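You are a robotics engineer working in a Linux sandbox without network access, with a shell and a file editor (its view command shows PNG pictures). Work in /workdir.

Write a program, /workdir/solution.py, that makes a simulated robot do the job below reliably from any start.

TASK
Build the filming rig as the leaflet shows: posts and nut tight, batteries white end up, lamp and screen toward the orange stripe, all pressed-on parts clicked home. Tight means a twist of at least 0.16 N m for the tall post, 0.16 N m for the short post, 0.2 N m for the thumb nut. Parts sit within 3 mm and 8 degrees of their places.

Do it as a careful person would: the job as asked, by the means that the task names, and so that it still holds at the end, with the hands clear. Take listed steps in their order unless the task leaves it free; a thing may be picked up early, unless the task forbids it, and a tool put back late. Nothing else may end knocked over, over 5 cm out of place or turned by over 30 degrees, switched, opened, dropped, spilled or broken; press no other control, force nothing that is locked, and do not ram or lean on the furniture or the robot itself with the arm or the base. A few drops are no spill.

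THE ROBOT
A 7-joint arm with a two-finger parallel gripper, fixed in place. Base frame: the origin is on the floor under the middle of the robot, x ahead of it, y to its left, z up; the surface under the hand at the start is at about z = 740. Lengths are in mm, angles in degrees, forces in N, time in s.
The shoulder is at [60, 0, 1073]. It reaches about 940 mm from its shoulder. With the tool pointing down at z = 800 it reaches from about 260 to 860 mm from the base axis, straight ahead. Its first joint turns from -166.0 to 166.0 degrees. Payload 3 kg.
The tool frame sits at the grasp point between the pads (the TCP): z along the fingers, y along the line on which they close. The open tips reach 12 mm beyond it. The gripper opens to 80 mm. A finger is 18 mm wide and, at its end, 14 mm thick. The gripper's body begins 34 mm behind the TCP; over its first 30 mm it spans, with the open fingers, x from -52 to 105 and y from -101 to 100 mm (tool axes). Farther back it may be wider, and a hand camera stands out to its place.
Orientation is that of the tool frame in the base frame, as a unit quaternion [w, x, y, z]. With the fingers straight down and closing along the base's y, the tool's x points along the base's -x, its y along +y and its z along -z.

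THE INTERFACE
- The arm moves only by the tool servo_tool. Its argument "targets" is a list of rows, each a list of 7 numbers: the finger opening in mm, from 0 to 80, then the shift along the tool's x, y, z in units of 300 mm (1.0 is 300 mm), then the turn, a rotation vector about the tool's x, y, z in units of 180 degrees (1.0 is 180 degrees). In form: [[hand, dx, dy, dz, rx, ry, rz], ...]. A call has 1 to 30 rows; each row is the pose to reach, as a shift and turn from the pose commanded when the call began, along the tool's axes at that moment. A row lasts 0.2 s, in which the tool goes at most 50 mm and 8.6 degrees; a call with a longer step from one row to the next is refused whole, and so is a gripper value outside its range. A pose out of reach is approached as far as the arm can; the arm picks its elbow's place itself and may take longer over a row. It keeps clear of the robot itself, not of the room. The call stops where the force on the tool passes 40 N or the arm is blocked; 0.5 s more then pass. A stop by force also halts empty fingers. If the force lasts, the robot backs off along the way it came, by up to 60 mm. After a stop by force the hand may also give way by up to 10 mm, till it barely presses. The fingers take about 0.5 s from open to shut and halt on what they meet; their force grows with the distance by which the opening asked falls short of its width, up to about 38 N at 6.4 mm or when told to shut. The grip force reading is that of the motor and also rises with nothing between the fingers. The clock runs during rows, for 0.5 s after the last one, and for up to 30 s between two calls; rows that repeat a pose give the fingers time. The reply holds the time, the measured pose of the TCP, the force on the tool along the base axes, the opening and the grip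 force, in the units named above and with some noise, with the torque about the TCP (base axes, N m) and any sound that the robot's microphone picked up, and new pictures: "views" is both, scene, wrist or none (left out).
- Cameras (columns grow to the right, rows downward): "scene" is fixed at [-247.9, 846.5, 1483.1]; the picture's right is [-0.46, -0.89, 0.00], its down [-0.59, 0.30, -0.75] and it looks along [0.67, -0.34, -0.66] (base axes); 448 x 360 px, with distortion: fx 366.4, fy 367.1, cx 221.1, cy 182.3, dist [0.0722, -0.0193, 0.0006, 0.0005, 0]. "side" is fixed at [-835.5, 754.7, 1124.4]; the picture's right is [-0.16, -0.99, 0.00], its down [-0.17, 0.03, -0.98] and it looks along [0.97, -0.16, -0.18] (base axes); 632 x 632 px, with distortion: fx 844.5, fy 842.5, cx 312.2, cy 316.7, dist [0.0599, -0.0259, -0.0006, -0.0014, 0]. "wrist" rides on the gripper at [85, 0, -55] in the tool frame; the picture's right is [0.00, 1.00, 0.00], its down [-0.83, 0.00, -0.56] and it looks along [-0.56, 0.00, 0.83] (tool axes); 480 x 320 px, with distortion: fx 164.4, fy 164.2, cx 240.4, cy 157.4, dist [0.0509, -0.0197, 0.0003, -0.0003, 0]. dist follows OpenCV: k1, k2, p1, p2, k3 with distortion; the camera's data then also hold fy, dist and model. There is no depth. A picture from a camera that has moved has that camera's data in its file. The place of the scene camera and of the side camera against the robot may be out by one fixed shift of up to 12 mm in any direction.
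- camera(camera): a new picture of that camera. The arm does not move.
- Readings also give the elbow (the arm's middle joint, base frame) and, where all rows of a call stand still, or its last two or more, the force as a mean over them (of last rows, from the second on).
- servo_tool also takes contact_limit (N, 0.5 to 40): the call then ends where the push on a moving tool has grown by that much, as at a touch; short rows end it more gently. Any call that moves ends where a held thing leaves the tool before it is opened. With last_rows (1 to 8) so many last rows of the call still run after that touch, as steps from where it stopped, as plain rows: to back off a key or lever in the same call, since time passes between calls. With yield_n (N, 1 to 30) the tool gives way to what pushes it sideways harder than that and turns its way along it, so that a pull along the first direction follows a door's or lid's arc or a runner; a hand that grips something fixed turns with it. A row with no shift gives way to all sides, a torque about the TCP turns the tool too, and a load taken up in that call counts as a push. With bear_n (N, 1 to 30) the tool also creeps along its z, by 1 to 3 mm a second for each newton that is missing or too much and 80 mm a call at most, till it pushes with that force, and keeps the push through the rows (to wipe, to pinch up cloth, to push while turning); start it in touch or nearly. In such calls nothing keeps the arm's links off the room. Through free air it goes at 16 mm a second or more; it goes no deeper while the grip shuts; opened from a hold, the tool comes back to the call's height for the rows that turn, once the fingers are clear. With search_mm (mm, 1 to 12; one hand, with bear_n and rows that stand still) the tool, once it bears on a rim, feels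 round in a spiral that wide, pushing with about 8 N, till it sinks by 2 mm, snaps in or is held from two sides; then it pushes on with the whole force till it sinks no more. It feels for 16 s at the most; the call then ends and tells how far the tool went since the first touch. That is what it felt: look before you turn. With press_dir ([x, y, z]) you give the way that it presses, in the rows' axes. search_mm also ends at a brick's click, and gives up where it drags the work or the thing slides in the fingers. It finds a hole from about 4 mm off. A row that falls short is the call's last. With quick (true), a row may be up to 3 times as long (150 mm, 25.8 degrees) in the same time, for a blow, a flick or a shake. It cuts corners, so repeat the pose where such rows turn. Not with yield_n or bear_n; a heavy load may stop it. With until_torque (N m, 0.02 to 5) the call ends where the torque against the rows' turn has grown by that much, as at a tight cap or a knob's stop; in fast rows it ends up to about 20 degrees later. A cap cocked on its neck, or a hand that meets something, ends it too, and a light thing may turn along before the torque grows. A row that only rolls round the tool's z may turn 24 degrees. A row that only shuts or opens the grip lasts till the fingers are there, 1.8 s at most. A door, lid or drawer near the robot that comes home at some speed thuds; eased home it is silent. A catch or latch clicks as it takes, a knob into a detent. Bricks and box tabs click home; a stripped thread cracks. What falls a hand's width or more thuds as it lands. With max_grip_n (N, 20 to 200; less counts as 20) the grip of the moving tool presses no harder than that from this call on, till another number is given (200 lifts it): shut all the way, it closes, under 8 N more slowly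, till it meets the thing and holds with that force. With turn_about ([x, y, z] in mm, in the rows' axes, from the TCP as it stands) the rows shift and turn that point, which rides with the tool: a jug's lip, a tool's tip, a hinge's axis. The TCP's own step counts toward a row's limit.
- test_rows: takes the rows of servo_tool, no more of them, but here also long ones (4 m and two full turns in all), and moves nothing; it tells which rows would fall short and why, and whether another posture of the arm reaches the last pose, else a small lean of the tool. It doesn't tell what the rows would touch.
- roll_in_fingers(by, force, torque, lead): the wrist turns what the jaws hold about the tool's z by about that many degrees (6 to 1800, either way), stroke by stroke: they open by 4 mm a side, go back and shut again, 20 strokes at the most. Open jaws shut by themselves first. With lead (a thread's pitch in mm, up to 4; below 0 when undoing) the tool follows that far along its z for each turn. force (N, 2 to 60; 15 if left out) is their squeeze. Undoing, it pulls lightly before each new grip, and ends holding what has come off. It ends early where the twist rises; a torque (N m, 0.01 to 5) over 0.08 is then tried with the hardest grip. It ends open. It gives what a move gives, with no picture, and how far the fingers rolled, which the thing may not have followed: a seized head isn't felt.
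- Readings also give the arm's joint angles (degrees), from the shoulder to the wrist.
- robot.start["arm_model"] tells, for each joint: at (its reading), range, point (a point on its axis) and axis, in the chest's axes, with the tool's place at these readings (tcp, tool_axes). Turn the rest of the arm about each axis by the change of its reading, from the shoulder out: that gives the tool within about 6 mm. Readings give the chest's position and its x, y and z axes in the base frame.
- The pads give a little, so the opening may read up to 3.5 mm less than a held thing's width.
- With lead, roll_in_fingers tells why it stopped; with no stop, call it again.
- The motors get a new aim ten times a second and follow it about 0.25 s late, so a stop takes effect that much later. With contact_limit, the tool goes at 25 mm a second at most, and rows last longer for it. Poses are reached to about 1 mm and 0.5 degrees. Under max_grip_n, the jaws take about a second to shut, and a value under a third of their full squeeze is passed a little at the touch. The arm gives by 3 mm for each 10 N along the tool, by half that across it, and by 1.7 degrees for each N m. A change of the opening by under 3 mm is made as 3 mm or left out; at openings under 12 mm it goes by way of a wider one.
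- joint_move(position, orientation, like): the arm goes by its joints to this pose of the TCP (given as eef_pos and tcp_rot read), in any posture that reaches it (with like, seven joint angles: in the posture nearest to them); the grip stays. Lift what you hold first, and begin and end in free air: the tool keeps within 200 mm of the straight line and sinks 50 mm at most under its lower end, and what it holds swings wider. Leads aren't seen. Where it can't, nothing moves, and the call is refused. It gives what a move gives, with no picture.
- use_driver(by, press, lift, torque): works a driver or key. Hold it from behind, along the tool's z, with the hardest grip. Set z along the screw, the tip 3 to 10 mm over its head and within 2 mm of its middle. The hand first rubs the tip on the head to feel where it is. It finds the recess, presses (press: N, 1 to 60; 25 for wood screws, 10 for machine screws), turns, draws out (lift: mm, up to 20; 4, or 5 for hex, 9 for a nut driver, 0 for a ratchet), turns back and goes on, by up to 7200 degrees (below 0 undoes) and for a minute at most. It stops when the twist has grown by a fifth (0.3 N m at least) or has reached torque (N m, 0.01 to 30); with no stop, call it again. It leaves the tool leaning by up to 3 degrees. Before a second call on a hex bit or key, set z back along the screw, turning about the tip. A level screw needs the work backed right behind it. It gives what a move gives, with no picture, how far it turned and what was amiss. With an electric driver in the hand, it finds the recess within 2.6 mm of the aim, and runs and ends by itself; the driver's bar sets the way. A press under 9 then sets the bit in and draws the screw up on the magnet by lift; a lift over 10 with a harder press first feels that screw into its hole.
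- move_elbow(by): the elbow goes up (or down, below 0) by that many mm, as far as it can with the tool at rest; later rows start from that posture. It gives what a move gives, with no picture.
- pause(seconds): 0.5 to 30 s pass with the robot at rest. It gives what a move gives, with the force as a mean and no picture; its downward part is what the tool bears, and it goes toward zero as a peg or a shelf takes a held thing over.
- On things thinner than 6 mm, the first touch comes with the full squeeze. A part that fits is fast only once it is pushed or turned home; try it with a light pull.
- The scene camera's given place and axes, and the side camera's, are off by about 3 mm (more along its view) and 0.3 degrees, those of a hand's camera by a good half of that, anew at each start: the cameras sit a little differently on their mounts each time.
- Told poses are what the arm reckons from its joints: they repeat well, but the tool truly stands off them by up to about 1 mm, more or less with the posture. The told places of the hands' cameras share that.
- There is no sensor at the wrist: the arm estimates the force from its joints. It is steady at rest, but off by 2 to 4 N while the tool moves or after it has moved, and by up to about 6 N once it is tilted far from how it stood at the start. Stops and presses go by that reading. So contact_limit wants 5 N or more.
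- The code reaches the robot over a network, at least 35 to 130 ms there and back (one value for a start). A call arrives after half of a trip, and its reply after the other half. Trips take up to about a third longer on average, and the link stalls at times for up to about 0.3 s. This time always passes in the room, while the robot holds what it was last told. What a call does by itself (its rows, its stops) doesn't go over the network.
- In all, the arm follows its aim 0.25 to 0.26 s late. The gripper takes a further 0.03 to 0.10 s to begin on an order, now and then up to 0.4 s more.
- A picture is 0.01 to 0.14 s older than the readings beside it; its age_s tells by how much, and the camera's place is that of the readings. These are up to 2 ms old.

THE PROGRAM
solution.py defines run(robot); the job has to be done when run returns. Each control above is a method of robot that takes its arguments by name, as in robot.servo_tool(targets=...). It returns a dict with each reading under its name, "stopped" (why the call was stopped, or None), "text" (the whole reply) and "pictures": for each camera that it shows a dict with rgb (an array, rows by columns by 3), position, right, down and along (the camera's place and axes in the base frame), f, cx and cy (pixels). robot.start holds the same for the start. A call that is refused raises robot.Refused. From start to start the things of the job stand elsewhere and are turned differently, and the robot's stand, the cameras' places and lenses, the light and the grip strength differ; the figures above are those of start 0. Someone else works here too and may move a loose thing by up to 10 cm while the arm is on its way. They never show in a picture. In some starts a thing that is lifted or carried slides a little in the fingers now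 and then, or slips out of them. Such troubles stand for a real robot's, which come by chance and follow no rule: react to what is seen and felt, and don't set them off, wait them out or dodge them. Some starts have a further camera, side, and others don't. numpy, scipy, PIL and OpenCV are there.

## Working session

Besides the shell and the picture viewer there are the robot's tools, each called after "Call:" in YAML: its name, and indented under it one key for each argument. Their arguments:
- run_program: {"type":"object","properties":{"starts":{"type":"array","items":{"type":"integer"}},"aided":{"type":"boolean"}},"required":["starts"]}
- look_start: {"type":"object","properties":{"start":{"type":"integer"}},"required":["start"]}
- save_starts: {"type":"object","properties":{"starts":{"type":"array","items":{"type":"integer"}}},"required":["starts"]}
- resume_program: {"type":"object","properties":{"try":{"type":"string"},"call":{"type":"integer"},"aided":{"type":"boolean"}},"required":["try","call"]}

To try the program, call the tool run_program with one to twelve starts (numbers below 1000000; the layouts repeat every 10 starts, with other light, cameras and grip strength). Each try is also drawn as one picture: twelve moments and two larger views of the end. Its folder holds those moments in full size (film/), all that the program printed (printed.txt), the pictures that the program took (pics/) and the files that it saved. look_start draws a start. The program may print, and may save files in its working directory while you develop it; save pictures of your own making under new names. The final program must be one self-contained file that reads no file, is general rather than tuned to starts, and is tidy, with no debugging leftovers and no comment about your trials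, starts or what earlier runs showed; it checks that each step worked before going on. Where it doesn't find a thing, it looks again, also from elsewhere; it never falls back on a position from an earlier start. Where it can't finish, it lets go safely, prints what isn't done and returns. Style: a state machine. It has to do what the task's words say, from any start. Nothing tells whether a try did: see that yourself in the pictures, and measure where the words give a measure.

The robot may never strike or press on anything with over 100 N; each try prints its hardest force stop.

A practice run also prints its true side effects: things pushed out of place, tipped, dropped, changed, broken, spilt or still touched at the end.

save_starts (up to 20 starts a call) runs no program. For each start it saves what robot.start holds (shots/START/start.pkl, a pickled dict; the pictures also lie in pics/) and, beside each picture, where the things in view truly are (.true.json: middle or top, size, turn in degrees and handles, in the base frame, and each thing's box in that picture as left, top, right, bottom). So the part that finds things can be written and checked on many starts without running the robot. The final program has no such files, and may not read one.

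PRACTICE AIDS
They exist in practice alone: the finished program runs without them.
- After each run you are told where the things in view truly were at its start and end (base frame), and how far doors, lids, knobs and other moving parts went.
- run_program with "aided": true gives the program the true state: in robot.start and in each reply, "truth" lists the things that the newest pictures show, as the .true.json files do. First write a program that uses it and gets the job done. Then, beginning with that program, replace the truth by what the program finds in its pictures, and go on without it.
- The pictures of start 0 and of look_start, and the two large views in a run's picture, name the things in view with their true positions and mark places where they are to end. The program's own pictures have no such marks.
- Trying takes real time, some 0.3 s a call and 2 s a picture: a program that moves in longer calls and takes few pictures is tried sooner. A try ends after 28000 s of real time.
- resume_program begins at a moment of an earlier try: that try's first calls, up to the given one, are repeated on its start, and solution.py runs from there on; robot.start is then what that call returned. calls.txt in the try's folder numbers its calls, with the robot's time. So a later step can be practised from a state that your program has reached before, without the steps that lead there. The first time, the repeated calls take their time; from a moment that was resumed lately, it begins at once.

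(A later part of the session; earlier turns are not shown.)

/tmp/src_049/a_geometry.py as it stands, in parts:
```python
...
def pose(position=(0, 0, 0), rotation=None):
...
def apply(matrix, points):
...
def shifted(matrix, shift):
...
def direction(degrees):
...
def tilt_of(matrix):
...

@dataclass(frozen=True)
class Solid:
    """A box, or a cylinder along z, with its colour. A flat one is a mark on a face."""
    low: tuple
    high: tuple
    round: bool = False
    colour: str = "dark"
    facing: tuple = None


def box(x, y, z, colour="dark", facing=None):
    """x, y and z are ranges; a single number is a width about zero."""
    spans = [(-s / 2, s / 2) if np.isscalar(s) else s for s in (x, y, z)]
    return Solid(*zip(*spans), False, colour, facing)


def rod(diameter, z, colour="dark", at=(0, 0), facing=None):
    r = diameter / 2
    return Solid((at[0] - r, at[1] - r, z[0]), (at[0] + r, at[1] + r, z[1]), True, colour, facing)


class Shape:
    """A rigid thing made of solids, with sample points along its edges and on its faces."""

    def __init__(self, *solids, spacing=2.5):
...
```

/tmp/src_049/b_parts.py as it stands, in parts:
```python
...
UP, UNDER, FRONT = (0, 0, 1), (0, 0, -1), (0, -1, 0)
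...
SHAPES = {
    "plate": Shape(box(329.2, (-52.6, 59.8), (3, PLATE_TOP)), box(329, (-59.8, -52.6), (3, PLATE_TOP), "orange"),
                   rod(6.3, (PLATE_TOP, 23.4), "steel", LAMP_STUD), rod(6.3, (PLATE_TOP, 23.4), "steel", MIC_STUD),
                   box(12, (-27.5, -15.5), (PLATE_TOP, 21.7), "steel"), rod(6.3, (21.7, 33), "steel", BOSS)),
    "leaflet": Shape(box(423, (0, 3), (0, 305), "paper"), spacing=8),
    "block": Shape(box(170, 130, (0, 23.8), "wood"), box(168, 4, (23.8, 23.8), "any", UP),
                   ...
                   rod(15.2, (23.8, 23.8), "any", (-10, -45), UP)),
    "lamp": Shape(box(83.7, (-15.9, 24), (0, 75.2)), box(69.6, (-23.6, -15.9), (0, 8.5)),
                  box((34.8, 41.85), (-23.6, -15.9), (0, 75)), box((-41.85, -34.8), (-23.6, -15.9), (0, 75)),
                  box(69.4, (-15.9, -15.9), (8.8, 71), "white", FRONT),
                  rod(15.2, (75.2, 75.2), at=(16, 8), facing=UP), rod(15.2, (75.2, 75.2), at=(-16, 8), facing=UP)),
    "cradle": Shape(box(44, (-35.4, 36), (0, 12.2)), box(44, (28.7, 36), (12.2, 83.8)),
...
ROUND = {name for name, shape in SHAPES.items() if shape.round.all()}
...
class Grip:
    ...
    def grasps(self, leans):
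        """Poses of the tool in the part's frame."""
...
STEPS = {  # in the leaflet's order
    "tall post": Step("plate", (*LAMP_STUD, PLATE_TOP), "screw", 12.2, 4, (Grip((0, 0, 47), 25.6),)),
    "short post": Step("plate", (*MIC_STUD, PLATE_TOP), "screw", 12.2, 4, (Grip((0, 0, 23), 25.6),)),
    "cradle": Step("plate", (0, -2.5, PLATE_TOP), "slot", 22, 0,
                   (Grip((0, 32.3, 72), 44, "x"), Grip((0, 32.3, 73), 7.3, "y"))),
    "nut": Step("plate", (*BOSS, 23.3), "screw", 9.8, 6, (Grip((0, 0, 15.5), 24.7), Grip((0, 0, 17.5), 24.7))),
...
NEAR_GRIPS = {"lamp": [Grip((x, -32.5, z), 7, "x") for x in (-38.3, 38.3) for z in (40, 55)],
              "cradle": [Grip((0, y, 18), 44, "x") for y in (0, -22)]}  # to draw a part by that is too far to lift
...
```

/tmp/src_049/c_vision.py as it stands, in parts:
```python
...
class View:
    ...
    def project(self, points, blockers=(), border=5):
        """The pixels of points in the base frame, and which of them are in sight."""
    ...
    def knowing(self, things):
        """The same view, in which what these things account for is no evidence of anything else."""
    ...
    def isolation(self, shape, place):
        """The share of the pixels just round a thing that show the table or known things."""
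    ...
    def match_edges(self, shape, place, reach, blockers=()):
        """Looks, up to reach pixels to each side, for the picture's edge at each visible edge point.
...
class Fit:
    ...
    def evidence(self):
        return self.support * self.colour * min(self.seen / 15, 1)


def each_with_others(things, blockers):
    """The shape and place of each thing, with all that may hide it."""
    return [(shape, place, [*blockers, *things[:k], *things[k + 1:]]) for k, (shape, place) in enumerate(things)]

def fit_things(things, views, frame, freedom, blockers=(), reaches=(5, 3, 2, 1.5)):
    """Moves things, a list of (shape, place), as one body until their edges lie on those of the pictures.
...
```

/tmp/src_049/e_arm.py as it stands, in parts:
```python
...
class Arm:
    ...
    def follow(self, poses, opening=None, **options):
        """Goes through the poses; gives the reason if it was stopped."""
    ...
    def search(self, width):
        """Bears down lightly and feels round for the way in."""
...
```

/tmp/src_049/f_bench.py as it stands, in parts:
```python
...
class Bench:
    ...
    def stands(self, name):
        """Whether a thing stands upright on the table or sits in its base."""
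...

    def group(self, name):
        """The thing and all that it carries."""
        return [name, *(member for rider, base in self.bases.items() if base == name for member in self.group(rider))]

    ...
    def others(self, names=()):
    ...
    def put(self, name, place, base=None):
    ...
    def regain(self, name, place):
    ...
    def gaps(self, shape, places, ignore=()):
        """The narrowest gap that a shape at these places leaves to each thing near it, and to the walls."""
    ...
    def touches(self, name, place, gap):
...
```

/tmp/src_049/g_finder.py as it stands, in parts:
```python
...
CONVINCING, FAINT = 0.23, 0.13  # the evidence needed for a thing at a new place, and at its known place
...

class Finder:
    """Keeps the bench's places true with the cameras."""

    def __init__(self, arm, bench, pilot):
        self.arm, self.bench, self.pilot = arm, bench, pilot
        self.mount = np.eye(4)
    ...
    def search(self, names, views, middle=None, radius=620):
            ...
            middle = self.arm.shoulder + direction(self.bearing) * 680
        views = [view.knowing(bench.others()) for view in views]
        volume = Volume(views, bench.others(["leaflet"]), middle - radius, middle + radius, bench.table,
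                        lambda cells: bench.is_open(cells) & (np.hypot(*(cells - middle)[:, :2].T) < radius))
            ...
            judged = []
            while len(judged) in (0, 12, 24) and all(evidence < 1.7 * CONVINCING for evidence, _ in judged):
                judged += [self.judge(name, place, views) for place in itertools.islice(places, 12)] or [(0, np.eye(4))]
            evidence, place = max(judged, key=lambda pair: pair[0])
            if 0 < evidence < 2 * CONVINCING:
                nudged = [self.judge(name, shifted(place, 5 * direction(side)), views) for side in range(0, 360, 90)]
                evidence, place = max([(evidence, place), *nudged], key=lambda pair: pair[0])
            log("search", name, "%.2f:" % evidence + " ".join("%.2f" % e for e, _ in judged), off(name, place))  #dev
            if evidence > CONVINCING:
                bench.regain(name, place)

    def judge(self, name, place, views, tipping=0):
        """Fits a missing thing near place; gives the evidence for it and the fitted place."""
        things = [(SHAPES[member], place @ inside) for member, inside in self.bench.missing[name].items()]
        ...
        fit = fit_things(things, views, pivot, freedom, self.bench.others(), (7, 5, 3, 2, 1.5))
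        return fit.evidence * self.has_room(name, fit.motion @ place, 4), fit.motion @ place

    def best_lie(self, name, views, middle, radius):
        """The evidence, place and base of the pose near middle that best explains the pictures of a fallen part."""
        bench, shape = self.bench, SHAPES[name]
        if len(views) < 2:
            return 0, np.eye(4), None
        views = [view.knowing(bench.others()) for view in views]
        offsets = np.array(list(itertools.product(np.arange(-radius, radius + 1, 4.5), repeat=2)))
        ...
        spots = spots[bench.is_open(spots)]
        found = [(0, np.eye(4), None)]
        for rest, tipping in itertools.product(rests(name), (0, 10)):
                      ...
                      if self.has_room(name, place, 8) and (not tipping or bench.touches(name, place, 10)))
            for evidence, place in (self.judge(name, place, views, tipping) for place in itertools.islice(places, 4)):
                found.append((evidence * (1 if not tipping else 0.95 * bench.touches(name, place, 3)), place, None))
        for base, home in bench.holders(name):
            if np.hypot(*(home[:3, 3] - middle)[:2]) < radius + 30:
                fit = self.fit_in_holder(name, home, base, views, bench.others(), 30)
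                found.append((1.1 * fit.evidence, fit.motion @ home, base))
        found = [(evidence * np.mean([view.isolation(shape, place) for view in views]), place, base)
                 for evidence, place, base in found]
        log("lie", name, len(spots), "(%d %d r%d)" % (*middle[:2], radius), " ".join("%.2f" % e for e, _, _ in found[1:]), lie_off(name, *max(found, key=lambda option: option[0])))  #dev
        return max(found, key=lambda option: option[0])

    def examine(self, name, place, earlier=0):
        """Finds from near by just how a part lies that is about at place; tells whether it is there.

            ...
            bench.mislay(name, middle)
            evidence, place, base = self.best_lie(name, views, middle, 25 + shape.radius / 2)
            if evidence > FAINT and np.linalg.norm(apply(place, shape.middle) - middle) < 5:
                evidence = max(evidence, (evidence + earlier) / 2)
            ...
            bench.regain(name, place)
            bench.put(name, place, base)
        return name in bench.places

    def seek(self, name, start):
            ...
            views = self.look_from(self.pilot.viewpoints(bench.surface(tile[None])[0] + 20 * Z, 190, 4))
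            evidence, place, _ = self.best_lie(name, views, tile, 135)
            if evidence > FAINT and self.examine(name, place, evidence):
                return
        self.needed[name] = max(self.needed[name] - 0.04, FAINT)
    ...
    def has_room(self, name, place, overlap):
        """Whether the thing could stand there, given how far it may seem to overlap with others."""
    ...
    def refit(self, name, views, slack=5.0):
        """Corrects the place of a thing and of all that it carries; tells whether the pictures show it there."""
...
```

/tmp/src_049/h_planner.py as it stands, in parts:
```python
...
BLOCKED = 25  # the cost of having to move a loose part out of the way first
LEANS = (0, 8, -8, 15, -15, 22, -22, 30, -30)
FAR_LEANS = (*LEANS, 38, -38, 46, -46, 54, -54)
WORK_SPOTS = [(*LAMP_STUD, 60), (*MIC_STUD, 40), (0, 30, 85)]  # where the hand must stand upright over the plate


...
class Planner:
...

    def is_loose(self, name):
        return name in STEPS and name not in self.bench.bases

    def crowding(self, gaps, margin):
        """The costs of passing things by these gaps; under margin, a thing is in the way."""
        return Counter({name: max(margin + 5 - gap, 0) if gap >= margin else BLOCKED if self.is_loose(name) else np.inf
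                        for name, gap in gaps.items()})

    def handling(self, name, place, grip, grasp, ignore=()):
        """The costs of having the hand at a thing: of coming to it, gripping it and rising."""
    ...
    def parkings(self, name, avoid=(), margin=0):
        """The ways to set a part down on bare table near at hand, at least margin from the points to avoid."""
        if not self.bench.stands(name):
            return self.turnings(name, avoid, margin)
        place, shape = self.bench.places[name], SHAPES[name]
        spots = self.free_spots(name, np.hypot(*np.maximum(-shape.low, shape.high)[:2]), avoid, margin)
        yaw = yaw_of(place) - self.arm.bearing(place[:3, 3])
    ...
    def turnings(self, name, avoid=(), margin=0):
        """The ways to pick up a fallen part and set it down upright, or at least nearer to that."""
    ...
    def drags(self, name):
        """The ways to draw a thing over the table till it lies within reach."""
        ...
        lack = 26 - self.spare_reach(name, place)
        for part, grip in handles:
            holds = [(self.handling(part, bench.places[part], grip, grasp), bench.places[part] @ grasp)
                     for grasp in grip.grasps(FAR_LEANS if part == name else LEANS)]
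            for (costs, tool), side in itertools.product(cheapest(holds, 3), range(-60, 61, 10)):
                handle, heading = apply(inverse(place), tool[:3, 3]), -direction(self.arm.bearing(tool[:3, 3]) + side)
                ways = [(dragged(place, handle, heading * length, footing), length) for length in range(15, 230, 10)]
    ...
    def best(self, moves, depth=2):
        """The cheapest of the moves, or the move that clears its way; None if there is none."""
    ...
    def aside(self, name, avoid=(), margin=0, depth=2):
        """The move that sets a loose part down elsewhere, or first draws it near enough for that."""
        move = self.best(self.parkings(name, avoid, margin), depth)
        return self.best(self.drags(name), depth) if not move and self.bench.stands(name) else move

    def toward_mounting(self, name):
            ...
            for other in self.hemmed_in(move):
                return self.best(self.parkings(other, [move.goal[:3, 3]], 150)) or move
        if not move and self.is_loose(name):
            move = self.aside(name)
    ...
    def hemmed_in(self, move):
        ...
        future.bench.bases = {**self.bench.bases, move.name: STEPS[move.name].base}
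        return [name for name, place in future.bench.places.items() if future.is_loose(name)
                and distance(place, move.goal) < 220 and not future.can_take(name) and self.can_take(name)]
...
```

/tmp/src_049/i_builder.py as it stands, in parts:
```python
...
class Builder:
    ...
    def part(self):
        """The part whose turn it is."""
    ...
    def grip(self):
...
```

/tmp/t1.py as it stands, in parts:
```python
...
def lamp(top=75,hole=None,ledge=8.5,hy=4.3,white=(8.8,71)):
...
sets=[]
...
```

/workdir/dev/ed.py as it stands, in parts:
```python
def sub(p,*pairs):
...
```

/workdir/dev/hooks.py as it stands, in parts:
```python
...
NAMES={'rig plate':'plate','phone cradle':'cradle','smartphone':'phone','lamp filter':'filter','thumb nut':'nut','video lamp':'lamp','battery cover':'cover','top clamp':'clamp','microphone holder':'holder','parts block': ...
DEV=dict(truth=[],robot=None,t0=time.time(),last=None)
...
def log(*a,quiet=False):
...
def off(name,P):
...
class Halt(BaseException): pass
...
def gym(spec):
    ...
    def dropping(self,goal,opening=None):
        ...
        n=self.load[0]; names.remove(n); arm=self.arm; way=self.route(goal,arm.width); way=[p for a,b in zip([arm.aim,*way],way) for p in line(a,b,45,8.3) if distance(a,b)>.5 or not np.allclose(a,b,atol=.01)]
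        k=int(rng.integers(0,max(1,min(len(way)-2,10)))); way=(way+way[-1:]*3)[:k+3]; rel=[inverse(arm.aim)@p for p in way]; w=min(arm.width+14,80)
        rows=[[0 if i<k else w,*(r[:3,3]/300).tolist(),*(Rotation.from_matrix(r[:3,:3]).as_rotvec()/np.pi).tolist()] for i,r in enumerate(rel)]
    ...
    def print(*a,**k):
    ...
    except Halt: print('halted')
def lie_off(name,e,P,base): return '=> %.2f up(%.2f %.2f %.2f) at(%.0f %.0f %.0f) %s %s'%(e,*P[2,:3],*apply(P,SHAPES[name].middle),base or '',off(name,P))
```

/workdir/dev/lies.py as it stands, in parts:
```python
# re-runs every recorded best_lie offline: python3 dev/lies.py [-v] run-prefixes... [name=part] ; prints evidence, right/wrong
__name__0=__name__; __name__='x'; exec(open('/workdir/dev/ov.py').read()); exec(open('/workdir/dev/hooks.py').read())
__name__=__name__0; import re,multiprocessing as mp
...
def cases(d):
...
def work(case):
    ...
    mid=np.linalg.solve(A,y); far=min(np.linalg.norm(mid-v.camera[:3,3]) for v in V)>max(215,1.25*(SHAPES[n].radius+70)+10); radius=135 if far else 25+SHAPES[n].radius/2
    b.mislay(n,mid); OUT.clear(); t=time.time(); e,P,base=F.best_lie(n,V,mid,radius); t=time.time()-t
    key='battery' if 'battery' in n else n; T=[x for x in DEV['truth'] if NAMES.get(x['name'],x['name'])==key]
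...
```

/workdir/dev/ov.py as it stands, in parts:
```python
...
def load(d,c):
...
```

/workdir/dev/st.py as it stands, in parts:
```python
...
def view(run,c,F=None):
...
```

```bash
cd /workdir; export OMP_NUM_THREADS=1; sed -i 's/^for kw in \[dict(),.*$//' /tmp/t1.py; cat >> /tmp/t1.py <<'E'
V,P,O=sets[0]; S=lamp(71,13,6); ims=[]
for Q in (P,P@flip):
    f=fit_things([(S,Q)],V,pose(apply(Q,S.middle)),(5,5,0,0,0,5),O,(3,2,1.5)); R=f.motion@Q; print(tilt_of(Q),f.support,f.colour,f.seen,off('lamp',R))
    row=[]
    for k,v in zip((315,317,319),V):
        im=np.asarray(pickle.load(open('runs/%s/v%04d.pkl'%(run,k),'rb'))['pictures']['wrist']['rgb'])[...,::-1].astype('uint8'); s=3
        im=cv2.resize(im,None,fx=s,fy=s,interpolation=cv2.INTER_CUBIC)
        pts,sl,of,w=v.match_edges(S,R,1.5,O); u=v.project(pts)[0]
        for (x,y),a,o in zip(u,w[:,0],of): cv2.circle(im,(int((x+.5)*s),int((y+.5)*s)),2,(0,255,0) if a>.5 and abs(o)<.8 else (0,0,255),-1)
        c=v.project(apply(R,S.middle)[None])[0][0]*s; row.append(im[int(c[1])-240:int(c[1])+240,int(c[0])-240:int(c[0])+240])
    ims.append(np.hstack(row))
cv2.imwrite('pics/a.png',np.vstack(ims))
E
python3 /tmp/t1.py
```

```text
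0.0 0.5696243991412813 0.7064693570137024 810.8123760425693 ERR(208.8 253.7 15.0 y57.0 t90/0)
180.0 0.7208933685262787 0.7281317114830017 715.153590738061 ERR(208.8 253.8 15.0 y-75.0 t90/180)
```

View /workdir/pics/a.png

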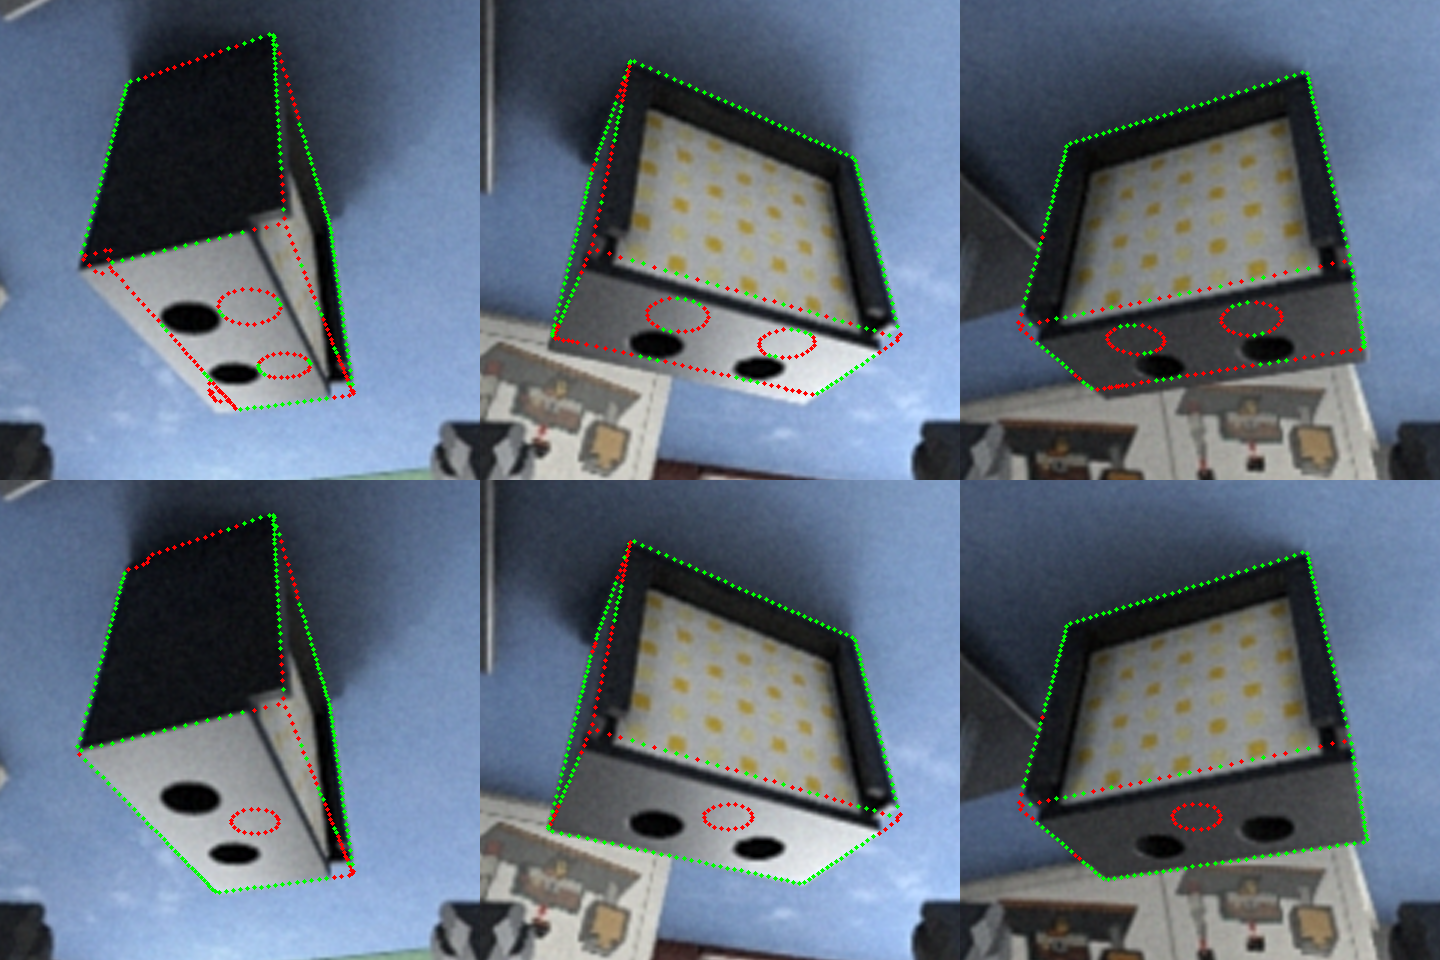

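```bash
cd /workdir; python3 - <<'E'
import glob,re,collections
C=collections.Counter(); bad=[]
for d in sorted(glob.glob('runs/0[3-5]*_start*')):
    try: L=open(d+'/log.txt').read().split('\n')
    except OSError: continue
    has=bool(glob.glob(d+'/v*.pkl'))
    for l in L:
        m=re.match(r'#(\d+) lie ([a-z ]+?) \d+ \(.*? r(\d+)\).*=> ([\d.]+) .*ERR\((\S+) (\S+) (-?[\d.]+)(.*)\)',l)
        if not m or m[3]=='135' or float(m[4])<.2: continue
        t=re.search(r't(\d+)/(\d+)',m[8]); err=sum(float(m[k])**2 for k in (5,6,7))**.5
        wrong=err>7 or t and abs(int(t[1])-int(t[2]))>25
        C[m[2],has,bool(wrong)]+=1
        if wrong: bad.append((d[5:],m[1],m[2],m[4],round(err),t and t[0],has))
print(sorted(C.items())); print(*bad,sep='\n')
E
du -sh runs; df -h /workdir | tail -1
```

```text
[(('clamp', True, False), 5), (('cover', True, False), 6), (('cover', True, True), 4), (('cradle', True, False), 5), (('filter', True, False), 54), (('filter', True, True), 4), (('holder', True, False), 4), (('lamp', True, False), 17), (('lamp', True, True), 1), (('left battery', True, False), 8), (('microphone', True, False), 7), (('nut', True, False), 30), (('nut', True, True), 9), (('phone', True, False), 38), (('phone', True, True), 3), (('right battery', True, False), 19), (('short post', True, False), 37), (('tall post', True, False), 63), (('tall post', True, True), 15), (('windscreen', True, False), 4)]
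('043_start93', '127', 'tall post', '0.27', 7, 't76/86', True)
('043_start97', '417', 'nut', '0.37', 1, 't180/0', True)
('043_start97', '853', 'nut', '0.49', 2, 't180/1', True)
('043_start97', '877', 'nut', '0.40', 1, 't180/0', True)
('043_start97', '930', 'nut', '0.50', 2, 't180/1', True)
('043_start97', '958', 'nut', '0.39', 1, 't180/0', True)
('043_start97', '1011', 'nut', '0.48', 2, 't180/1', True)
('043_start97', '1039', 'nut', '0.47', 2, 't180/1', True)
('043_start97', '1067', 'nut', '0.49', 2, 't180/1', True)
('043_start97', '1107', 'nut', '0.49', 2, 't180/1', True)
('043_start98', '91', 'tall post', '0.20', 9, 't78/90', True)
('043_start98', '105', 'tall post', '0.20', 9, 't78/90', True)
('043_start98', '118', 'tall post', '0.22', 8, 't78/90', True)
('043_start98', '265', 'tall post', '0.23', 326, 't78/180', True)
('043_start98', '295', 'tall post', '0.21', 320, 't78/180', True)
('043_start98', '319', 'tall post', '0.34', 184, 't78/90', True)
('043_start98', '327', 'tall post', '0.40', 173, 't78/172', True)
('043_start98', '335', 'tall post', '0.33', 196, 't78/180', True)
('043_start98', '360', 'tall post', '0.29', 209, 't78/164', True)
('043_start98', '368', 'tall post', '0.25', 218, 't78/180', True)
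('043_start98', '392', 'tall post', '0.24', 213, 't78/90', True)
('043_start98', '400', 'tall post', '0.25', 175, 't78/90', True)
('043_start98', '408', 'tall post', '0.23', 142, 't78/90', True)
('043_start98', '424', 'tall post', '0.30', 86, 't78/180', True)
('046_start120', '541', 'filter', '0.32', 16, 't82/90', True)
('046_start120', '568', 'filter', '0.32', 8, 't77/87', True)
('046_start120', '576', 'filter', '0.36', 8, 't77/88', True)
('046_start120', '732', 'filter', '0.35', 8, 't78/89', True)
('046_start122', '290', 'cover', '0.27', 1, 't180/0', True)
('046_start122', '733', 'cover', '0.24', 1, 't180/0', True)
('046_start122', '780', 'cover', '0.23', 1, 't180/0', True)
('046_start122', '823', 'cover', '0.24', 2, 't180/0', True)
('047_start131', '651', 'phone', '0.38', 1, 't0/180', True)
('047_start134', '520', 'phone', '0.28', 8, 't18/162', True)
('047_start138', '553', 'phone', '0.38', 2, 't76/103', True)
('050_start5316', '319', 'lamp', '0.41', 2, 't0/180', True)
11G	runs
/dev/vda        252G   13G   69G  16% /
```

```bash
cd /workdir; export OMP_NUM_THREADS=1 OPENBLAS_NUM_THREADS=1; python3 - <<'E'
exec(open('dev/ed.py').read())
sub('b_parts.py','''box(69.6, (-23.6, -15.9), (0, 8.5)),
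                  box((34.8, 41.85), (-23.6, -15.9), (0, 75)), box((-41.85, -34.8), (-23.6, -15.9), (0, 75)),
                  box(69.4, (-15.9, -15.9), (8.8, 71), "white", FRONT),
''','''box(69.6, (-23.6, -15.9), (0, 6)),
                  box((34.8, 41.85), (-23.6, -15.9), (0, 71)), box((-41.85, -34.8), (-23.6, -15.9), (0, 71)),
                  box(69.4, (-15.9, -15.9), (8.8, 71), "white", FRONT), rod(12.5, (0, 0), at=(0, 4.3), facing=UNDER),
''')
E
python3 dev/mk.py dev; head -30 dev/ov.py; cat > /tmp/cands.py <<'E'
src=open('/workdir/dev/lies.py').read().split("if __name__0=='__main__'")[0]
exec(src)
REC=[]
_fit=fit_things; _judge=Finder.judge; LAST=[None]
def fit_things(*a,**k): LAST[0]=_fit(*a,**k); return LAST[0]
def judge(self,name,place,views,tipping=0):
    e,P=_judge(self,name,place,views,tipping); f=LAST[0]
    if e>.08: REC.append((e*(1 if not tipping else .95*self.bench.touches(name,P,3))*np.mean([v.isolation(SHAPES[name],P) for v in views]),f.support,f.seen,f.colour,P,tipping))
    return e,P
Finder.judge=judge
def work2(case):
    REC.clear(); r=work(case); n=case[1]; key='battery' if 'battery' in n else n
    T=[x for x in DEV['truth'] if NAMES.get(x['name'],x['name'])==key]
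    return r[:10],list(REC),T
def is_examine(c):
    d,n,cs=c
    return any(l.startswith('#%d lie'%cs[-1]) and 'r135)' not in l for l in open(d+'/log.txt'))
C=[c for d in sorted(glob.glob('runs/0[3-5]*')) if os.path.exists(d+'/log.txt') for c in cases(d) if is_examine(c)]
cnt=Counter(); K=[]
for c in C:
    cnt[c[0],c[1]]+=1
    if cnt[c[0],c[1]]<=4: K.append(c)
print(len(C),len(K),flush=True)
R=mp.get_context('fork').Pool(2).map(work2,K,1); pickle.dump(R,open('/tmp/cands.pkl','wb'))
E
(time python3 /tmp/cands.py) > /tmp/cands.out 2>&1 & sleep 45; cat /tmp/cands.out
```

```text
# overlay of the model (from the snapshot before the picture) on saved views: python3 dev/ov.py run call[:name] ...
exec(open('/workdir/dev/data.py').read())
def snap(d,c):
    fs=[f for f in sorted(glob.glob(d+'/s*.pkl'),key=os.path.getmtime) if int(os.path.basename(f)[1:5])<c]; return pickle.load(open(fs[-1],'rb'))
def load(d,c):
    S=snap(d,c); r=pickle.load(open('%s/v%04d.pkl'%(d,c),'rb')); v=View(r,S['finder']['mount'],cast_of(d),TINT); P=dict(S['bench']['places'])
    if S['pilot']['load']: P[S['pilot']['load'][0]]=v.tool@S['pilot']['load'][1]
    elif S['state']=='CARRY': P[S['move']['name']]=v.tool@inverse(S['move']['grasp'])
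    return S,r,v,P
if __name__=='__main__':
    ims=[]
    for a in sys.argv[1:]:
        if '_start' in a: d='runs/'+a; continue
        c,n=(a.split(':')+[None])[:2]; S,r,v,P=load(d,int(c)); s=4 if n else 1.5
        raw=draw(v,[],s); im=draw(v,[(SHAPES[k],p) for k,p in P.items()],s) if n else raw
        if n:
            u=v.project(apply(P[n],SHAPES[n].middle)[None])[0][0]; x,y=int(np.clip(u[0]-55,0,370)*s),int(np.clip(u[1]-55,0,210)*s)
            im=np.vstack([raw[y:y+440,x:x+440],im[y:y+440,x:x+440]])
        ims.append(im)
    if not n:
        while len(ims)%2: ims.append(ims[0]*0)
        cv2.imwrite('pics/a.png',np.vstack([np.hstack(ims[i:i+2]) for i in range(0,len(ims),2)]))
    else: cv2.imwrite('pics/a.png',np.hstack(ims))
479 296
```

```bash
cd /workdir; python3 - <<'E'
import glob,re,collections
C=collections.defaultdict(list)
for d in sorted(glob.glob('runs/0[2-5]*_start*')):
    try: L=open(d+'/log.txt').read().split('\n')
    except OSError: continue
    mv=None
    for l in L:
        m=re.match(r'#\d+ MOVE (\w+) ([a-z ]+) \((.*?)\) lean (\d+)',l)
        if m: mv=m.groups() if m[1]=='DRAG' else None
        if mv and ' gripped ' in l: w=float(l.split()[2])
        if mv and ' slid ' in l: C[mv[1],int(mv[3])].append('ok' if 'slid None' in l else d[5:]+':'+l[10:50])
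        if mv and 'PRINT' in l and ('grip:' in l): C[mv[1],int(mv[3])].append(d[5:]+':'+l[10:70])
for k in sorted(C): print(k,C[k].count('ok'),[x for x in C[k] if x!='ok'])
E
```

```text
('block', 0) 12 []
('block', 8) 50 []
('block', 15) 1 []
('cradle', 30) 5 []
('lamp', 8) 1 []
('lamp', 15) 9 ['048_start142:stopped in row 7: the held thing left th', '050_start5316:stopped in row 8: the held thing left th']
('lamp', 22) 11 []
('lamp', 30) 27 []
('lamp', 38) 4 []
('lamp', 46) 5 []
('lamp', 54) 8 []
('plate', 8) 12 []
('plate', 15) 7 []
('plate', 22) 6 ['034_start49:tall post, grip: the fingers met something on their way to t', '034_start49: tall post, grip: the fingers met something on their way to ', '034_start49: tall post, grip: the fingers met something on their way to ', '034_start49: tall post, grip: the fingers met something on their way to ', '034_start49: tall post, grip: the fingers met something on their way to ']
('plate', 30) 11 ['042_start81:topped in row 12: the held thing left th']
```

```bash
cd /workdir; export OMP_NUM_THREADS=1; python3 - <<'E'
exec(open('dev/ed.py').read())
sub('h_planner.py',
'''FAR_LEANS = (*LEANS, 38, -38, 46, -46, 54, -54)
''','''FAR_LEANS = (*LEANS, 38, -38, 46, -46, 54, -54)
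DEEP_LEANS = [lean for lean in FAR_LEANS if abs(lean) > 20]  # at these the tips get well over a part's near edge
''',
'''        for part, grip in handles:
            holds = [(self.handling(part, bench.places[part], grip, grasp), bench.places[part] @ grasp)
                     for grasp in grip.grasps(FAR_LEANS if part == name else LEANS)]
''','''        for part, grip in handles:
            leans = DEEP_LEANS if name in NEAR_GRIPS else FAR_LEANS if part == name else LEANS
            holds = [(self.handling(part, bench.places[part], grip, grasp), bench.places[part] @ grasp)
                     for grasp in grip.grasps(leans)]
''',
'''    def is_loose(self, name):
        return name in STEPS and name not in self.bench.bases

''','',
'''        return Counter({name: max(margin + 5 - gap, 0) if gap >= margin else BLOCKED if self.is_loose(name) else np.inf
                        for name, gap in gaps.items()})
''','''        return Counter({name: max(margin + 5 - gap, 0) if gap >= margin
                        else BLOCKED if self.bench.is_loose(name) else np.inf for name, gap in gaps.items()})
''',
'if not move and self.is_loose(name):','if not move and self.bench.is_loose(name):',
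'if future.is_loose(name)','if future.bench.is_loose(name)',
'''        move = self.best(self.parkings(name, avoid, margin), depth)
        return self.best(self.drags(name), depth) if not move and self.bench.stands(name) else move
''','''        if self.bench.stands(name):
            move = self.best(self.parkings(name, avoid, margin), depth) or self.best(self.drags(name), depth)
            if move:
                return move
        return self.best(self.turnings(name, avoid, margin), depth)
''',
'''        if not self.bench.stands(name):
            return self.turnings(name, avoid, margin)
        place, shape = self.bench.places[name], SHAPES[name]
        spots =''','''        place, shape = self.bench.places[name], SHAPES[name]
        spots =''',
'''"""The ways to set a part down on bare table near at hand, at least margin from the points to avoid."""''',
'''"""The ways to set a standing part on bare table near at hand, at least margin from the points to avoid."""''',
'return self.best(self.parkings(other, [move.goal[:3, 3]], 150)) or move','return self.aside(other, [move.goal[:3, 3]], 150) or move')
sub('f_bench.py','''    def group(self, name):
''','''    def is_loose(self, name):
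        """Whether a thing is a part that is not in or on any other."""
        return name in STEPS and name not in self.bases

    def group(self, name):
''')
sub('g_finder.py','''        views = [view.knowing(bench.others()) for view in views]
        offsets =''','''        for other in filter(bench.is_loose, list(bench.places)):  # the falling part may have knocked these
            if np.hypot(*(bench.places[other][:3, 3] - middle)[:2]) < radius + SHAPES[other].radius:
                self.refit(other, views)
        views = [view.knowing(bench.others()) for view in views]
        offsets =''')
E
grep -n "is_loose\|parkings" src/*.py; cat dev/mc.py; cat /tmp/cands.out
```

```text
src/f_bench.py:102:    def is_loose(self, name):
src/g_finder.py:137:        for other in filter(bench.is_loose, list(bench.places)):  # the falling part may have knocked these
src/h_planner.py:98:                        else BLOCKED if self.bench.is_loose(name) else np.inf for name, gap in gaps.items()})
src/h_planner.py:150:    def parkings(self, name, avoid=(), margin=0):
src/h_planner.py:308:            move = self.best(self.parkings(name, avoid, margin), depth) or self.best(self.drags(name), depth)
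src/h_planner.py:327:        if not move and self.bench.is_loose(name):
src/h_planner.py:340:        return [name for name, place in future.bench.places.items() if future.bench.is_loose(name)
# Monte Carlo of the planner on dropped parts, from real snapshots: python3 dev/mc.py N seed [names...]
exec(open('/workdir/dev/st.py').read()); import multiprocessing as mp
def log(*a): pass
def settle(n,G,z):
    r=max(rests(n),key=lambda r:-abs(r[2,2]-G[2,2]) if n in ROUND else r[2,:3]@G[2,:3])
    if n in ROUND: R=np.eye(3) if r[2,2]>.9 else turn(X,180) if r[2,2]<-.9 else turn(Z,angle_of(G[:3,2])+90)@turn(X,90)
    else: R=Rotation.align_vectors([Z],[G[:3,:3]@r[2,:3]])[0].as_matrix()@G[:3,:3]
    return shifted(SHAPES[n].laid(R),(*G[:2,3],z))
def make(case):
    f,seed=case; rng=np.random.default_rng(seed); run=f.split('/')[1]; S=pickle.load(open(f,'rb')); n=S['move']['name']; arm,b,pl,pi,F=state(run,S['call'])
    o=b.places[n][:3,3].copy(); g=S['move']['goal'][:3,3]; b.forget(n); RS=rests(n)
    for k in range(500):
        rest=RS[rng.integers(n in IN_SLOTS or n=='microphone' or 'battery' in n,len(RS))]; p=o+(g-o)*rng.uniform(0,1)**2*.9+rng.normal(0,35,3)
        for z in (0,PLATE_TOP+.1,23.9):
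            P=upright(0,0,b.table+z,rng.uniform(0,360))@rest; P=shifted(P,(p-apply(P,SHAPES[n].middle))*(1,1,0)); m=apply(P,SHAPES[n].middle)
            if abs(b.surface(m[None])[0,2]-b.table-z)<1 and b.is_open(m[None])[0] and min(b.gaps(SHAPES[n],[P]).values())>-.2: b.put(n,P); return n,arm,b,pl,z
def work(case):
    n,arm,b,pl,z=make(case); out=[]; t=time.time(); P=b.places[n]; head='%s %s up%s z%.0f r%.0f'%(case,n,P[2,:3].round().astype(int),z,arm.radius(P[:3,3])); near={k:round(float(v)) for k,v in b.gaps(SHAPES[n],[P]).items() if v<20}
    for k in range(9):
        m=pl.toward_mounting(n) or pl.toward_mounting(n)
        if not m: return n,0,head+' %s %s'%(near,out),time.time()-t
        P=b.places[m.name]; L=lambda T:np.degrees(np.arccos(-T[2,2])); out.append(m.kind.name[:2]+('' if m.name==n else ':'+m.name[:5])+(' %d %.0f>%.0f'%(m.grip.point[0],L(P@m.grasp),L(m.goal@m.grasp)) if os.environ.get('V') else ''))
        if m.kind is Kind.MOUNT: return n,1,head+str(out),time.time()-t
        if m.kind is Kind.DRAG: b.move(m.name,dragged(P,m.grasp[:3,3],m.goal[:3,3]-P[:3,3],pl.handles(m.name)[1])[-1]@inverse(P))
        elif m.kind is Kind.TURN: b.put(m.name,settle(m.name,m.goal,b.table))
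        elif m.kind is Kind.NUDGE:
            b.forget(n); c=apply(m.goal,SHAPES[n].middle); b.put(n,settle(n,m.goal,b.surface(c[None])[0,2]))
        else: b.put(m.name,m.goal)
    return n,0,head+' loop %s'%out,time.time()-t
if __name__=='__main__':
    fs={}
    for f in sorted(glob.glob('runs/040*/s*_CARRY.pkl')+glob.glob('runs/039_start6[014789]/s*_CARRY.pkl')):
        m=pickle.load(open(f,'rb'))['move']
        if m['kind']=='MOUNT': fs.setdefault(m['name'],[]).append(f)
    rng=np.random.default_rng(int(sys.argv[2])); C=[(fs[n][rng.integers(len(fs[n]))],int(rng.integers(1e4))) for n in sys.argv[3:] or [n for n in STEPS if n not in('phone','right battery')] for k in range(int(sys.argv[1]))]
    R=[]
    for r in mp.get_context('fork').Pool(2).imap(work,C):
        R.append(r)
        if not r[1] or os.environ.get('V'): print(r[2].replace('runs/','').replace('_CARRY.pkl',''),flush=True)
    print({n:'%d/%d %.0fs'%(sum(r[1] for r in R if r[0]==n),sum(r[0]==n for r in R),np.mean([r[3] for r in R if r[0]==n])) for n in dict.fromkeys(r[0] for r in R)})
479 296
```

```bash
cd /workdir; grep -h "held thing left" runs/0[2-5]*/printed.txt | sed 's/the arm was stopped on its way: stopped in //; s/: the held.*//' | sort | uniq -c | sort -k2 | awk '{$1=$1; printf "%s; ",$0}'; echo; python3 - <<'E'
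p='/workdir/dev/hooks.py'; s=open(p).read()
a="        k=int(rng.integers(0,max(1,min(len(way)-2,10)))); way=(way+way[-1:]*3)[:k+3]; rel="
b="        k=int(rng.integers(0,max(1,min(len(way)-2,20))))\n        if k>8: arm.follow(way[:k-6]); way=way[k-6:]; k=6\n        way=(way+way[-1:]*3)[:k+3]; rel="
assert a in s; open(p,'w').write(s.replace(a,b))
E
sleep 540; cat /tmp/cands.out
```

```text
1 cradle, carry: row 15; 1 filter, carry: row 7; 1 filter, put_back: row 25; 1 holder, carry: row 7; 1 lamp, carry: row 5; 1 lamp, carry: row 7; 1 left battery, carry: row 12; 1 left battery, carry: row 6; 1 microphone, carry: row 4; 1 nut, carry: row 19; 1 nut, carry: row 24; 2 nut, carry: row 5; 1 nut, carry: row 6; 1 phone, carry: row 4; 1 right battery, carry: row 8; 1 short post, carry: row 4; 1 short post, carry: row 7; 2 short post, carry: row 9; 1 tall post, carry: row 6; 1 tall post, carry: row 7; 
479 296
```

```bash
for i in $(seq 57); do grep -q real /tmp/cands.out && break; sleep 10; done; cat /tmp/cands.out
```

```text
479 296
```

```bash
for i in $(seq 57); do grep -q real /tmp/cands.out && break; sleep 10; done; cat /tmp/cands.out
```

```text
479 296

real	21m5.701s
user	41m40.011s
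sys	0m3.778s
```

```bash
cd /workdir; export OMP_NUM_THREADS=1; cat > /tmp/rule.py <<'E'
exec(open('dev/st.py').read())
R=pickle.load(open('/tmp/cands.pkl','rb'))
def good(n,P,T):
    m=apply(P,SHAPES[n].middle); t=min(T,key=lambda x:np.linalg.norm(m-x['centre']))
    return np.linalg.norm(m-t['centre'])<6 and abs(tilt_of(P)-t['tilt'])<12
for p in (0,.15,.3,.5,.8):
    bad=[]; n_=0; margins=[]
    for r,C,T in R:
        n=r[2]
        if not T or not C: continue
        G=[good(n,c[4],T) for c in C]
        if not any(g and c[0]>.15 for g,c in zip(G,C)): continue
        s=[c[0]*(c[1]*c[2])**p for c in C]; k=int(np.argmax(s)); n_+=1
        far=[x for x,g,c in zip(s,G,C) if not g and (np.trace(c[4][:3,:3].T@C[int(np.argmax(np.array(s)*G))][4][:3,:3])<2 and n not in ROUND or n in ROUND and c[4][:3,2]@C[int(np.argmax(np.array(s)*G))][4][:3,2]<.6)]
        mg=max(x for x,g in zip(s,G) if g)/max(far+[1e-3]); margins.append((round(mg,2),n[:5],r[0],r[1]))
        if not G[k]: bad.append((n,r[0],r[1],round(C[k][0],2),round(max(c[0] for g,c in zip(G,C) if g),2),round(tilt_of(C[k][4]))))
    print(p,n_,bad); print('    ',[(float(a),b) for a,b,_,_ in sorted(margins)[:22]])
E
python3 /tmp/rule.py | sed 's/np.float64//g'
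```

```text
0 240 [('tall post', '038_50', 106, (0.26), (0.23), 90), ('tall post', '043_93', 135, (0.31), (0.26), 104)]
     [(0.85, 'tall '), (1.01, 'tall '), (1.04, 'lamp'), (1.04, 'tall '), (1.06, 'lamp'), (1.06, 'tall '), (1.06, 'winds'), (1.08, 'lamp'), (1.08, 'winds'), (1.09, 'lamp'), (1.1, 'lamp'), (1.11, 'tall '), (1.12, 'nut'), (1.17, 'tall '), (1.18, 'holde'), (1.19, 'tall '), (1.21, 'nut'), (1.21, 'nut'), (1.21, 'nut'), (1.21, 'tall '), (1.22, 'nut'), (1.22, 'nut')]
0.15 240 [('tall post', '038_50', 106, (0.26), (0.23), 90), ('tall post', '043_93', 135, (0.31), (0.26), 104)]
     [(0.91, 'tall '), (1.08, 'nut'), (1.13, 'tall '), (1.14, 'winds'), (1.15, 'tall '), (1.18, 'lamp'), (1.18, 'winds'), (1.19, 'tall '), (1.2, 'lamp'), (1.21, 'tall '), (1.22, 'lamp'), (1.23, 'lamp'), (1.23, 'lamp'), (1.24, 'nut'), (1.25, 'holde'), (1.25, 'tall '), (1.26, 'short'), (1.26, 'tall '), (1.29, 'tall '), (1.29, 'tall '), (1.3, 'nut'), (1.3, 'tall ')]
0.3 240 [('tall post', '043_93', 135, (0.31), (0.26), 104)]
     [(0.97, 'tall '), (1.05, 'nut'), (1.22, 'tall '), (1.24, 'nut'), (1.24, 'winds'), (1.25, 'tall '), (1.29, 'short'), (1.3, 'tall '), (1.3, 'tall '), (1.3, 'winds'), (1.31, 'tall '), (1.32, 'short'), (1.33, 'lamp'), (1.33, 'tall '), (1.34, 'holde'), (1.34, 'tall '), (1.35, 'tall '), (1.36, 'lamp'), (1.36, 'short'), (1.36, 'short'), (1.38, 'holde'), (1.38, 'holde')]
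0.5 240 []
     [(1.01, 'nut'), (1.05, 'tall '), (1.25, 'nut'), (1.31, 'short'), (1.34, 'short'), (1.35, 'tall '), (1.35, 'tall '), (1.36, 'tall '), (1.37, 'short'), (1.38, 'winds'), (1.43, 'nut'), (1.43, 'short'), (1.43, 'tall '), (1.44, 'short'), (1.44, 'tall '), (1.46, 'holde'), (1.47, 'holde'), (1.47, 'tall '), (1.47, 'winds'), (1.48, 'holde'), (1.5, 'short'), (1.5, 'tall ')]
0.8 240 [('nut', '043_97', 816, (0.32), (0.36), 5)]
     [(0.95, 'nut'), (1.19, 'tall '), (1.26, 'nut'), (1.3, 'short'), (1.37, 'short'), (1.42, 'short'), (1.43, 'nut'), (1.46, 'tall '), (1.5, 'short'), (1.52, 'tall '), (1.54, 'short'), (1.58, 'tall '), (1.59, 'short'), (1.59, 'tall '), (1.6, 'tall '), (1.62, 'winds'), (1.63, 'short'), (1.64, 'holde'), (1.64, 'holde'), (1.66, 'holde'), (1.66, 'nut'), (1.7, 'tall ')]
```

```bash
cd /workdir; export OMP_NUM_THREADS=1; head -24 src/a_geometry.py; python3 - <<'E'
exec(open('dev/ed.py').read())
sub('g_finder.py',
'''class Finder:
''','''@dataclass(frozen=True)
class Guess:
    """A place at which a missing thing may be."""
    evidence: float
    place: np.ndarray
    edges: float = 0  # how many edge points of the pictures it explains
    base: str = None

    def weighted(self, factor):
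        return replace(self, evidence=self.evidence * factor)


NO_GUESS = Guess(0, np.eye(4))


def best_guess(guesses):
    """The guess with the most evidence; of those that come close to it, one that explains more is preferred."""
    most = max(guess.evidence for guess in guesses)
    return max((guess for guess in guesses if guess.evidence >= 0.8 * most),
               key=lambda guess: guess.evidence * np.cbrt(guess.edges))


class Finder:
''',
'''            while len(judged) in (0, 12, 24) and all(evidence < 1.7 * CONVINCING for evidence, _ in judged):
                judged += [self.judge(name, place, views) for place in itertools.islice(places, 12)] or [(0, np.eye(4))]
            evidence, place = max(judged, key=lambda pair: pair[0])
            if 0 < evidence < 2 * CONVINCING:
                nudged = [self.judge(name, shifted(place, 5 * direction(side)), views) for side in range(0, 360, 90)]
                evidence, place = max([(evidence, place), *nudged], key=lambda pair: pair[0])
            log("search", name, "%.2f:" % evidence + " ".join("%.2f" % e for e, _ in judged), off(name, place))  #dev
            if evidence > CONVINCING:
                bench.regain(name, place)
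''','''            while len(judged) in (0, 12, 24) and all(guess.evidence < 1.7 * CONVINCING for guess in judged):
                judged += [self.judge(name, place, views) for place in itertools.islice(places, 12)] or [NO_GUESS]
            best = best_guess(judged)
            if 0 < best.evidence < 2 * CONVINCING:
                best = best_guess([best, *(self.judge(name, shifted(best.place, 5 * direction(side)), views)
                                           for side in range(0, 360, 90))])
            log("search", name, "%.2f:" % best.evidence + " ".join("%.2f" % g.evidence for g in judged), off(name, best.place))  #dev
            if best.evidence > CONVINCING:
                bench.regain(name, best.place)
''',
'''"""Fits a missing thing near place; gives the evidence for it and the fitted place."""''','''"""The guess that comes of fitting a missing thing near place."""''',
'''        return fit.evidence * self.has_room(name, fit.motion @ place, 4), fit.motion @ place
''','''        return Guess(fit.evidence, fit.motion @ place, fit.edges).weighted(self.has_room(name, fit.motion @ place, 4))
''',
'''"""The evidence, place and base of the pose near middle that best explains the pictures of a fallen part."""''',
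'''"""The guess near middle that best explains the pictures of a fallen part."""''',
'            return 0, np.eye(4), None\n','            return NO_GUESS\n',
'found = [(0, np.eye(4), None)]','found = [NO_GUESS]',
'''            for evidence, place in (self.judge(name, place, views, tipping) for place in itertools.islice(places, 4)):
                found.append((evidence * (1 if not tipping else 0.95 * bench.touches(name, place, 3)), place, None))
''','''            for guess in (self.judge(name, place, views, tipping) for place in itertools.islice(places, 4)):
                found.append(guess.weighted(0.95 * bench.touches(name, guess.place, 3)) if tipping else guess)
''',
'''                found.append((1.1 * fit.evidence, fit.motion @ home, base))
        found = [(evidence * np.mean([view.isolation(shape, place) for view in views]), place, base)
                 for evidence, place, base in found]
''','''                found.append(Guess(1.1 * fit.evidence, fit.motion @ home, fit.edges, base))
        found = [guess.weighted(np.mean([view.isolation(shape, guess.place) for view in views])) for guess in found]
''',
'''" ".join("%.2f" % e for e, _, _ in found[1:]), lie_off(name, *max(found, key=lambda option: option[0])))  #dev
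        return max(found, key=lambda option: option[0])
''','''" ".join("%.2f" % g.evidence for g in found[1:] if g.evidence > .1), lie_off(name, best_guess(found)))  #dev
        return best_guess(found)
''',
'''            evidence, place, base = self.best_lie(name, views, middle, 25 + shape.radius / 2)
''','''            guess = self.best_lie(name, views, middle, 25 + shape.radius / 2)
            evidence, place = guess.evidence, guess.place
''',
'            bench.put(name, place, base)\n        return name in bench.places','            bench.put(name, place, guess.base)\n        return name in bench.places',
'''            evidence, place, _ = self.best_lie(name, views, tile, 135)
            if evidence > FAINT and self.examine(name, place, evidence):
''','''            guess = self.best_lie(name, views, tile, 135)
            if guess.evidence > FAINT and self.examine(name, guess.place, guess.evidence):
''')
sub('c_vision.py','''        return self.support * self.colour * min(self.seen / 15, 1)
''','''        return self.support * self.colour * min(self.seen / 15, 1)

    @property
    def edges(self):
        return self.support * self.seen
''')
p='/workdir/dev/hooks.py'; s=open(p).read(); s=s.replace("def lie_off(name,e,P,base): return","def lie_off(name,g): e,P,base=g.evidence,g.place,g.base; return"); open(p,'w').write(s)
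p='/workdir/dev/lies.py'; s=open(p).read(); s=s.replace("e,P,base=F.best_lie(n,V,mid,radius);","g=F.best_lie(n,V,mid,radius); e,P,base=g.evidence,g.place,g.base;"); open(p,'w').write(s)
E
python3 dev/mk.py dev; cat dev/det.py | head -40; python3 dev/lies.py 050_start5316 -v | cut -c1-200
```

```text
"""Builds the filming rig with a 7-joint arm and its hand camera.

Lengths are in mm, angles in degrees. A pose is a 4 x 4 matrix in the robot's base frame.
"""
import contextlib
import copy
import itertools
from collections import Counter
from dataclasses import dataclass, replace
from enum import Enum, auto
from functools import cached_property, lru_cache

import cv2
import numpy as np
from scipy.spatial import ConvexHull
from scipy.spatial.transform import Rotation

# ---------------------------------------------------------------- geometry

X, Y, Z = np.eye(3)
DOWN = np.diag([-1.0, 1.0, -1.0])
OCTANTS = np.array(list(itertools.product((1, -1), repeat=3)))


# offline survey on recorded runs: python3 dev/det.py 034_start45 ...
exec(open('/workdir/dev/data.py').read())
if os.environ.get('X'): exec(os.environ['X'])
def survey(d):
    rs=readings('runs/'+d)[:20]; S=pickle.load(open(sorted(glob.glob('runs/%s/s*PLAN.pkl'%d))[0],'rb')); S0=pickle.load(open('runs/%s/s0000_SURVEY.pkl'%d,'rb'))
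    rs=[pickle.load(open(f,'rb')) for f in sorted(glob.glob('runs/%s/v*.pkl'%d)) if int(f[-8:-4])<=S['call']]
    T={NAMES.get(t['name'],t['name']):t for r in rs for t in r['truth']}
    b=Bench(S['bench']['shoulder']); vars(b).update(S0['bench']); arm=Arm.__new__(Arm); arm.shoulder=b.shoulder
    F=Finder.__new__(Finder); vars(F).update(S0['finder'],arm=arm,bench=b,pilot=None)
    global log,off
    def off(n,P):
        if n not in T or n=='leaflet': return ''
        return '' if np.linalg.norm(apply(P,SHAPES[n].middle)[:2]-T[n]['centre'][:2])<7 else 'WRONG'
    def log(*a):
        if a[0]=='search':
            e,rest=a[2].split(':'); rest=list(map(float,rest.split())); print('%s %s%s%s'%(a[1][:3],e[2:],'#%d'%np.argmax(rest) if np.argmax(rest)>2 else '',a[3]),end=' ')
    vs=[View(q,np.eye(4),cast_of(d),TINT) for q in rs]; t=time.time(); print(d[-2:],end=' ')
    for v in vs[:10]: b.note(v)
    F.search(('plate','leaflet'),vs[:10]); F.bearing=arm.bearing(b.places['plate'][:3,3])
    for v in vs[10:]: b.note(v)
    F.calibrate(['plate'],vs[16:],vs); F.search(LOOSE,vs); print('%.0fs'%(time.time()-t),flush=True)
for d in sys.argv[1:]: survey(d)multiprocessing.pool.RemoteTraceback: 
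"""
Traceback (most recent call last):
  File "/workdir/dev/lies.py", line 23, in work
    b.mislay(n,mid); OUT.clear(); t=time.time(); g=F.best_lie(n,V,mid,radius); e,P,base=g.evidence,g.place,g.base; t=time.time()-t
                                                   ~~~~~~~~~~^^^^^^^^^^^^^^^^
  File "/workdir/src/g_finder.py", line 161, in best_lie
    self.refit(other, views)
    ~~~~~~~~~~^^^^^^^^^^^^^^
  File "/workdir/src/g_finder.py", line 244, in refit
    if self.pilot.load:
       ^^^^^^^^^^^^^^^
AttributeError: 'NoneType' object has no attribute 'load'
"""

The above exception was the direct cause of the following exception:

Traceback (most recent call last):
  File "/workdir/dev/lies.py", line 33, in <module>
    R=mp.get_context('fork').Pool(2).map(work,C,1)
AttributeError: 'NoneType' object has no attribute 'load'
```

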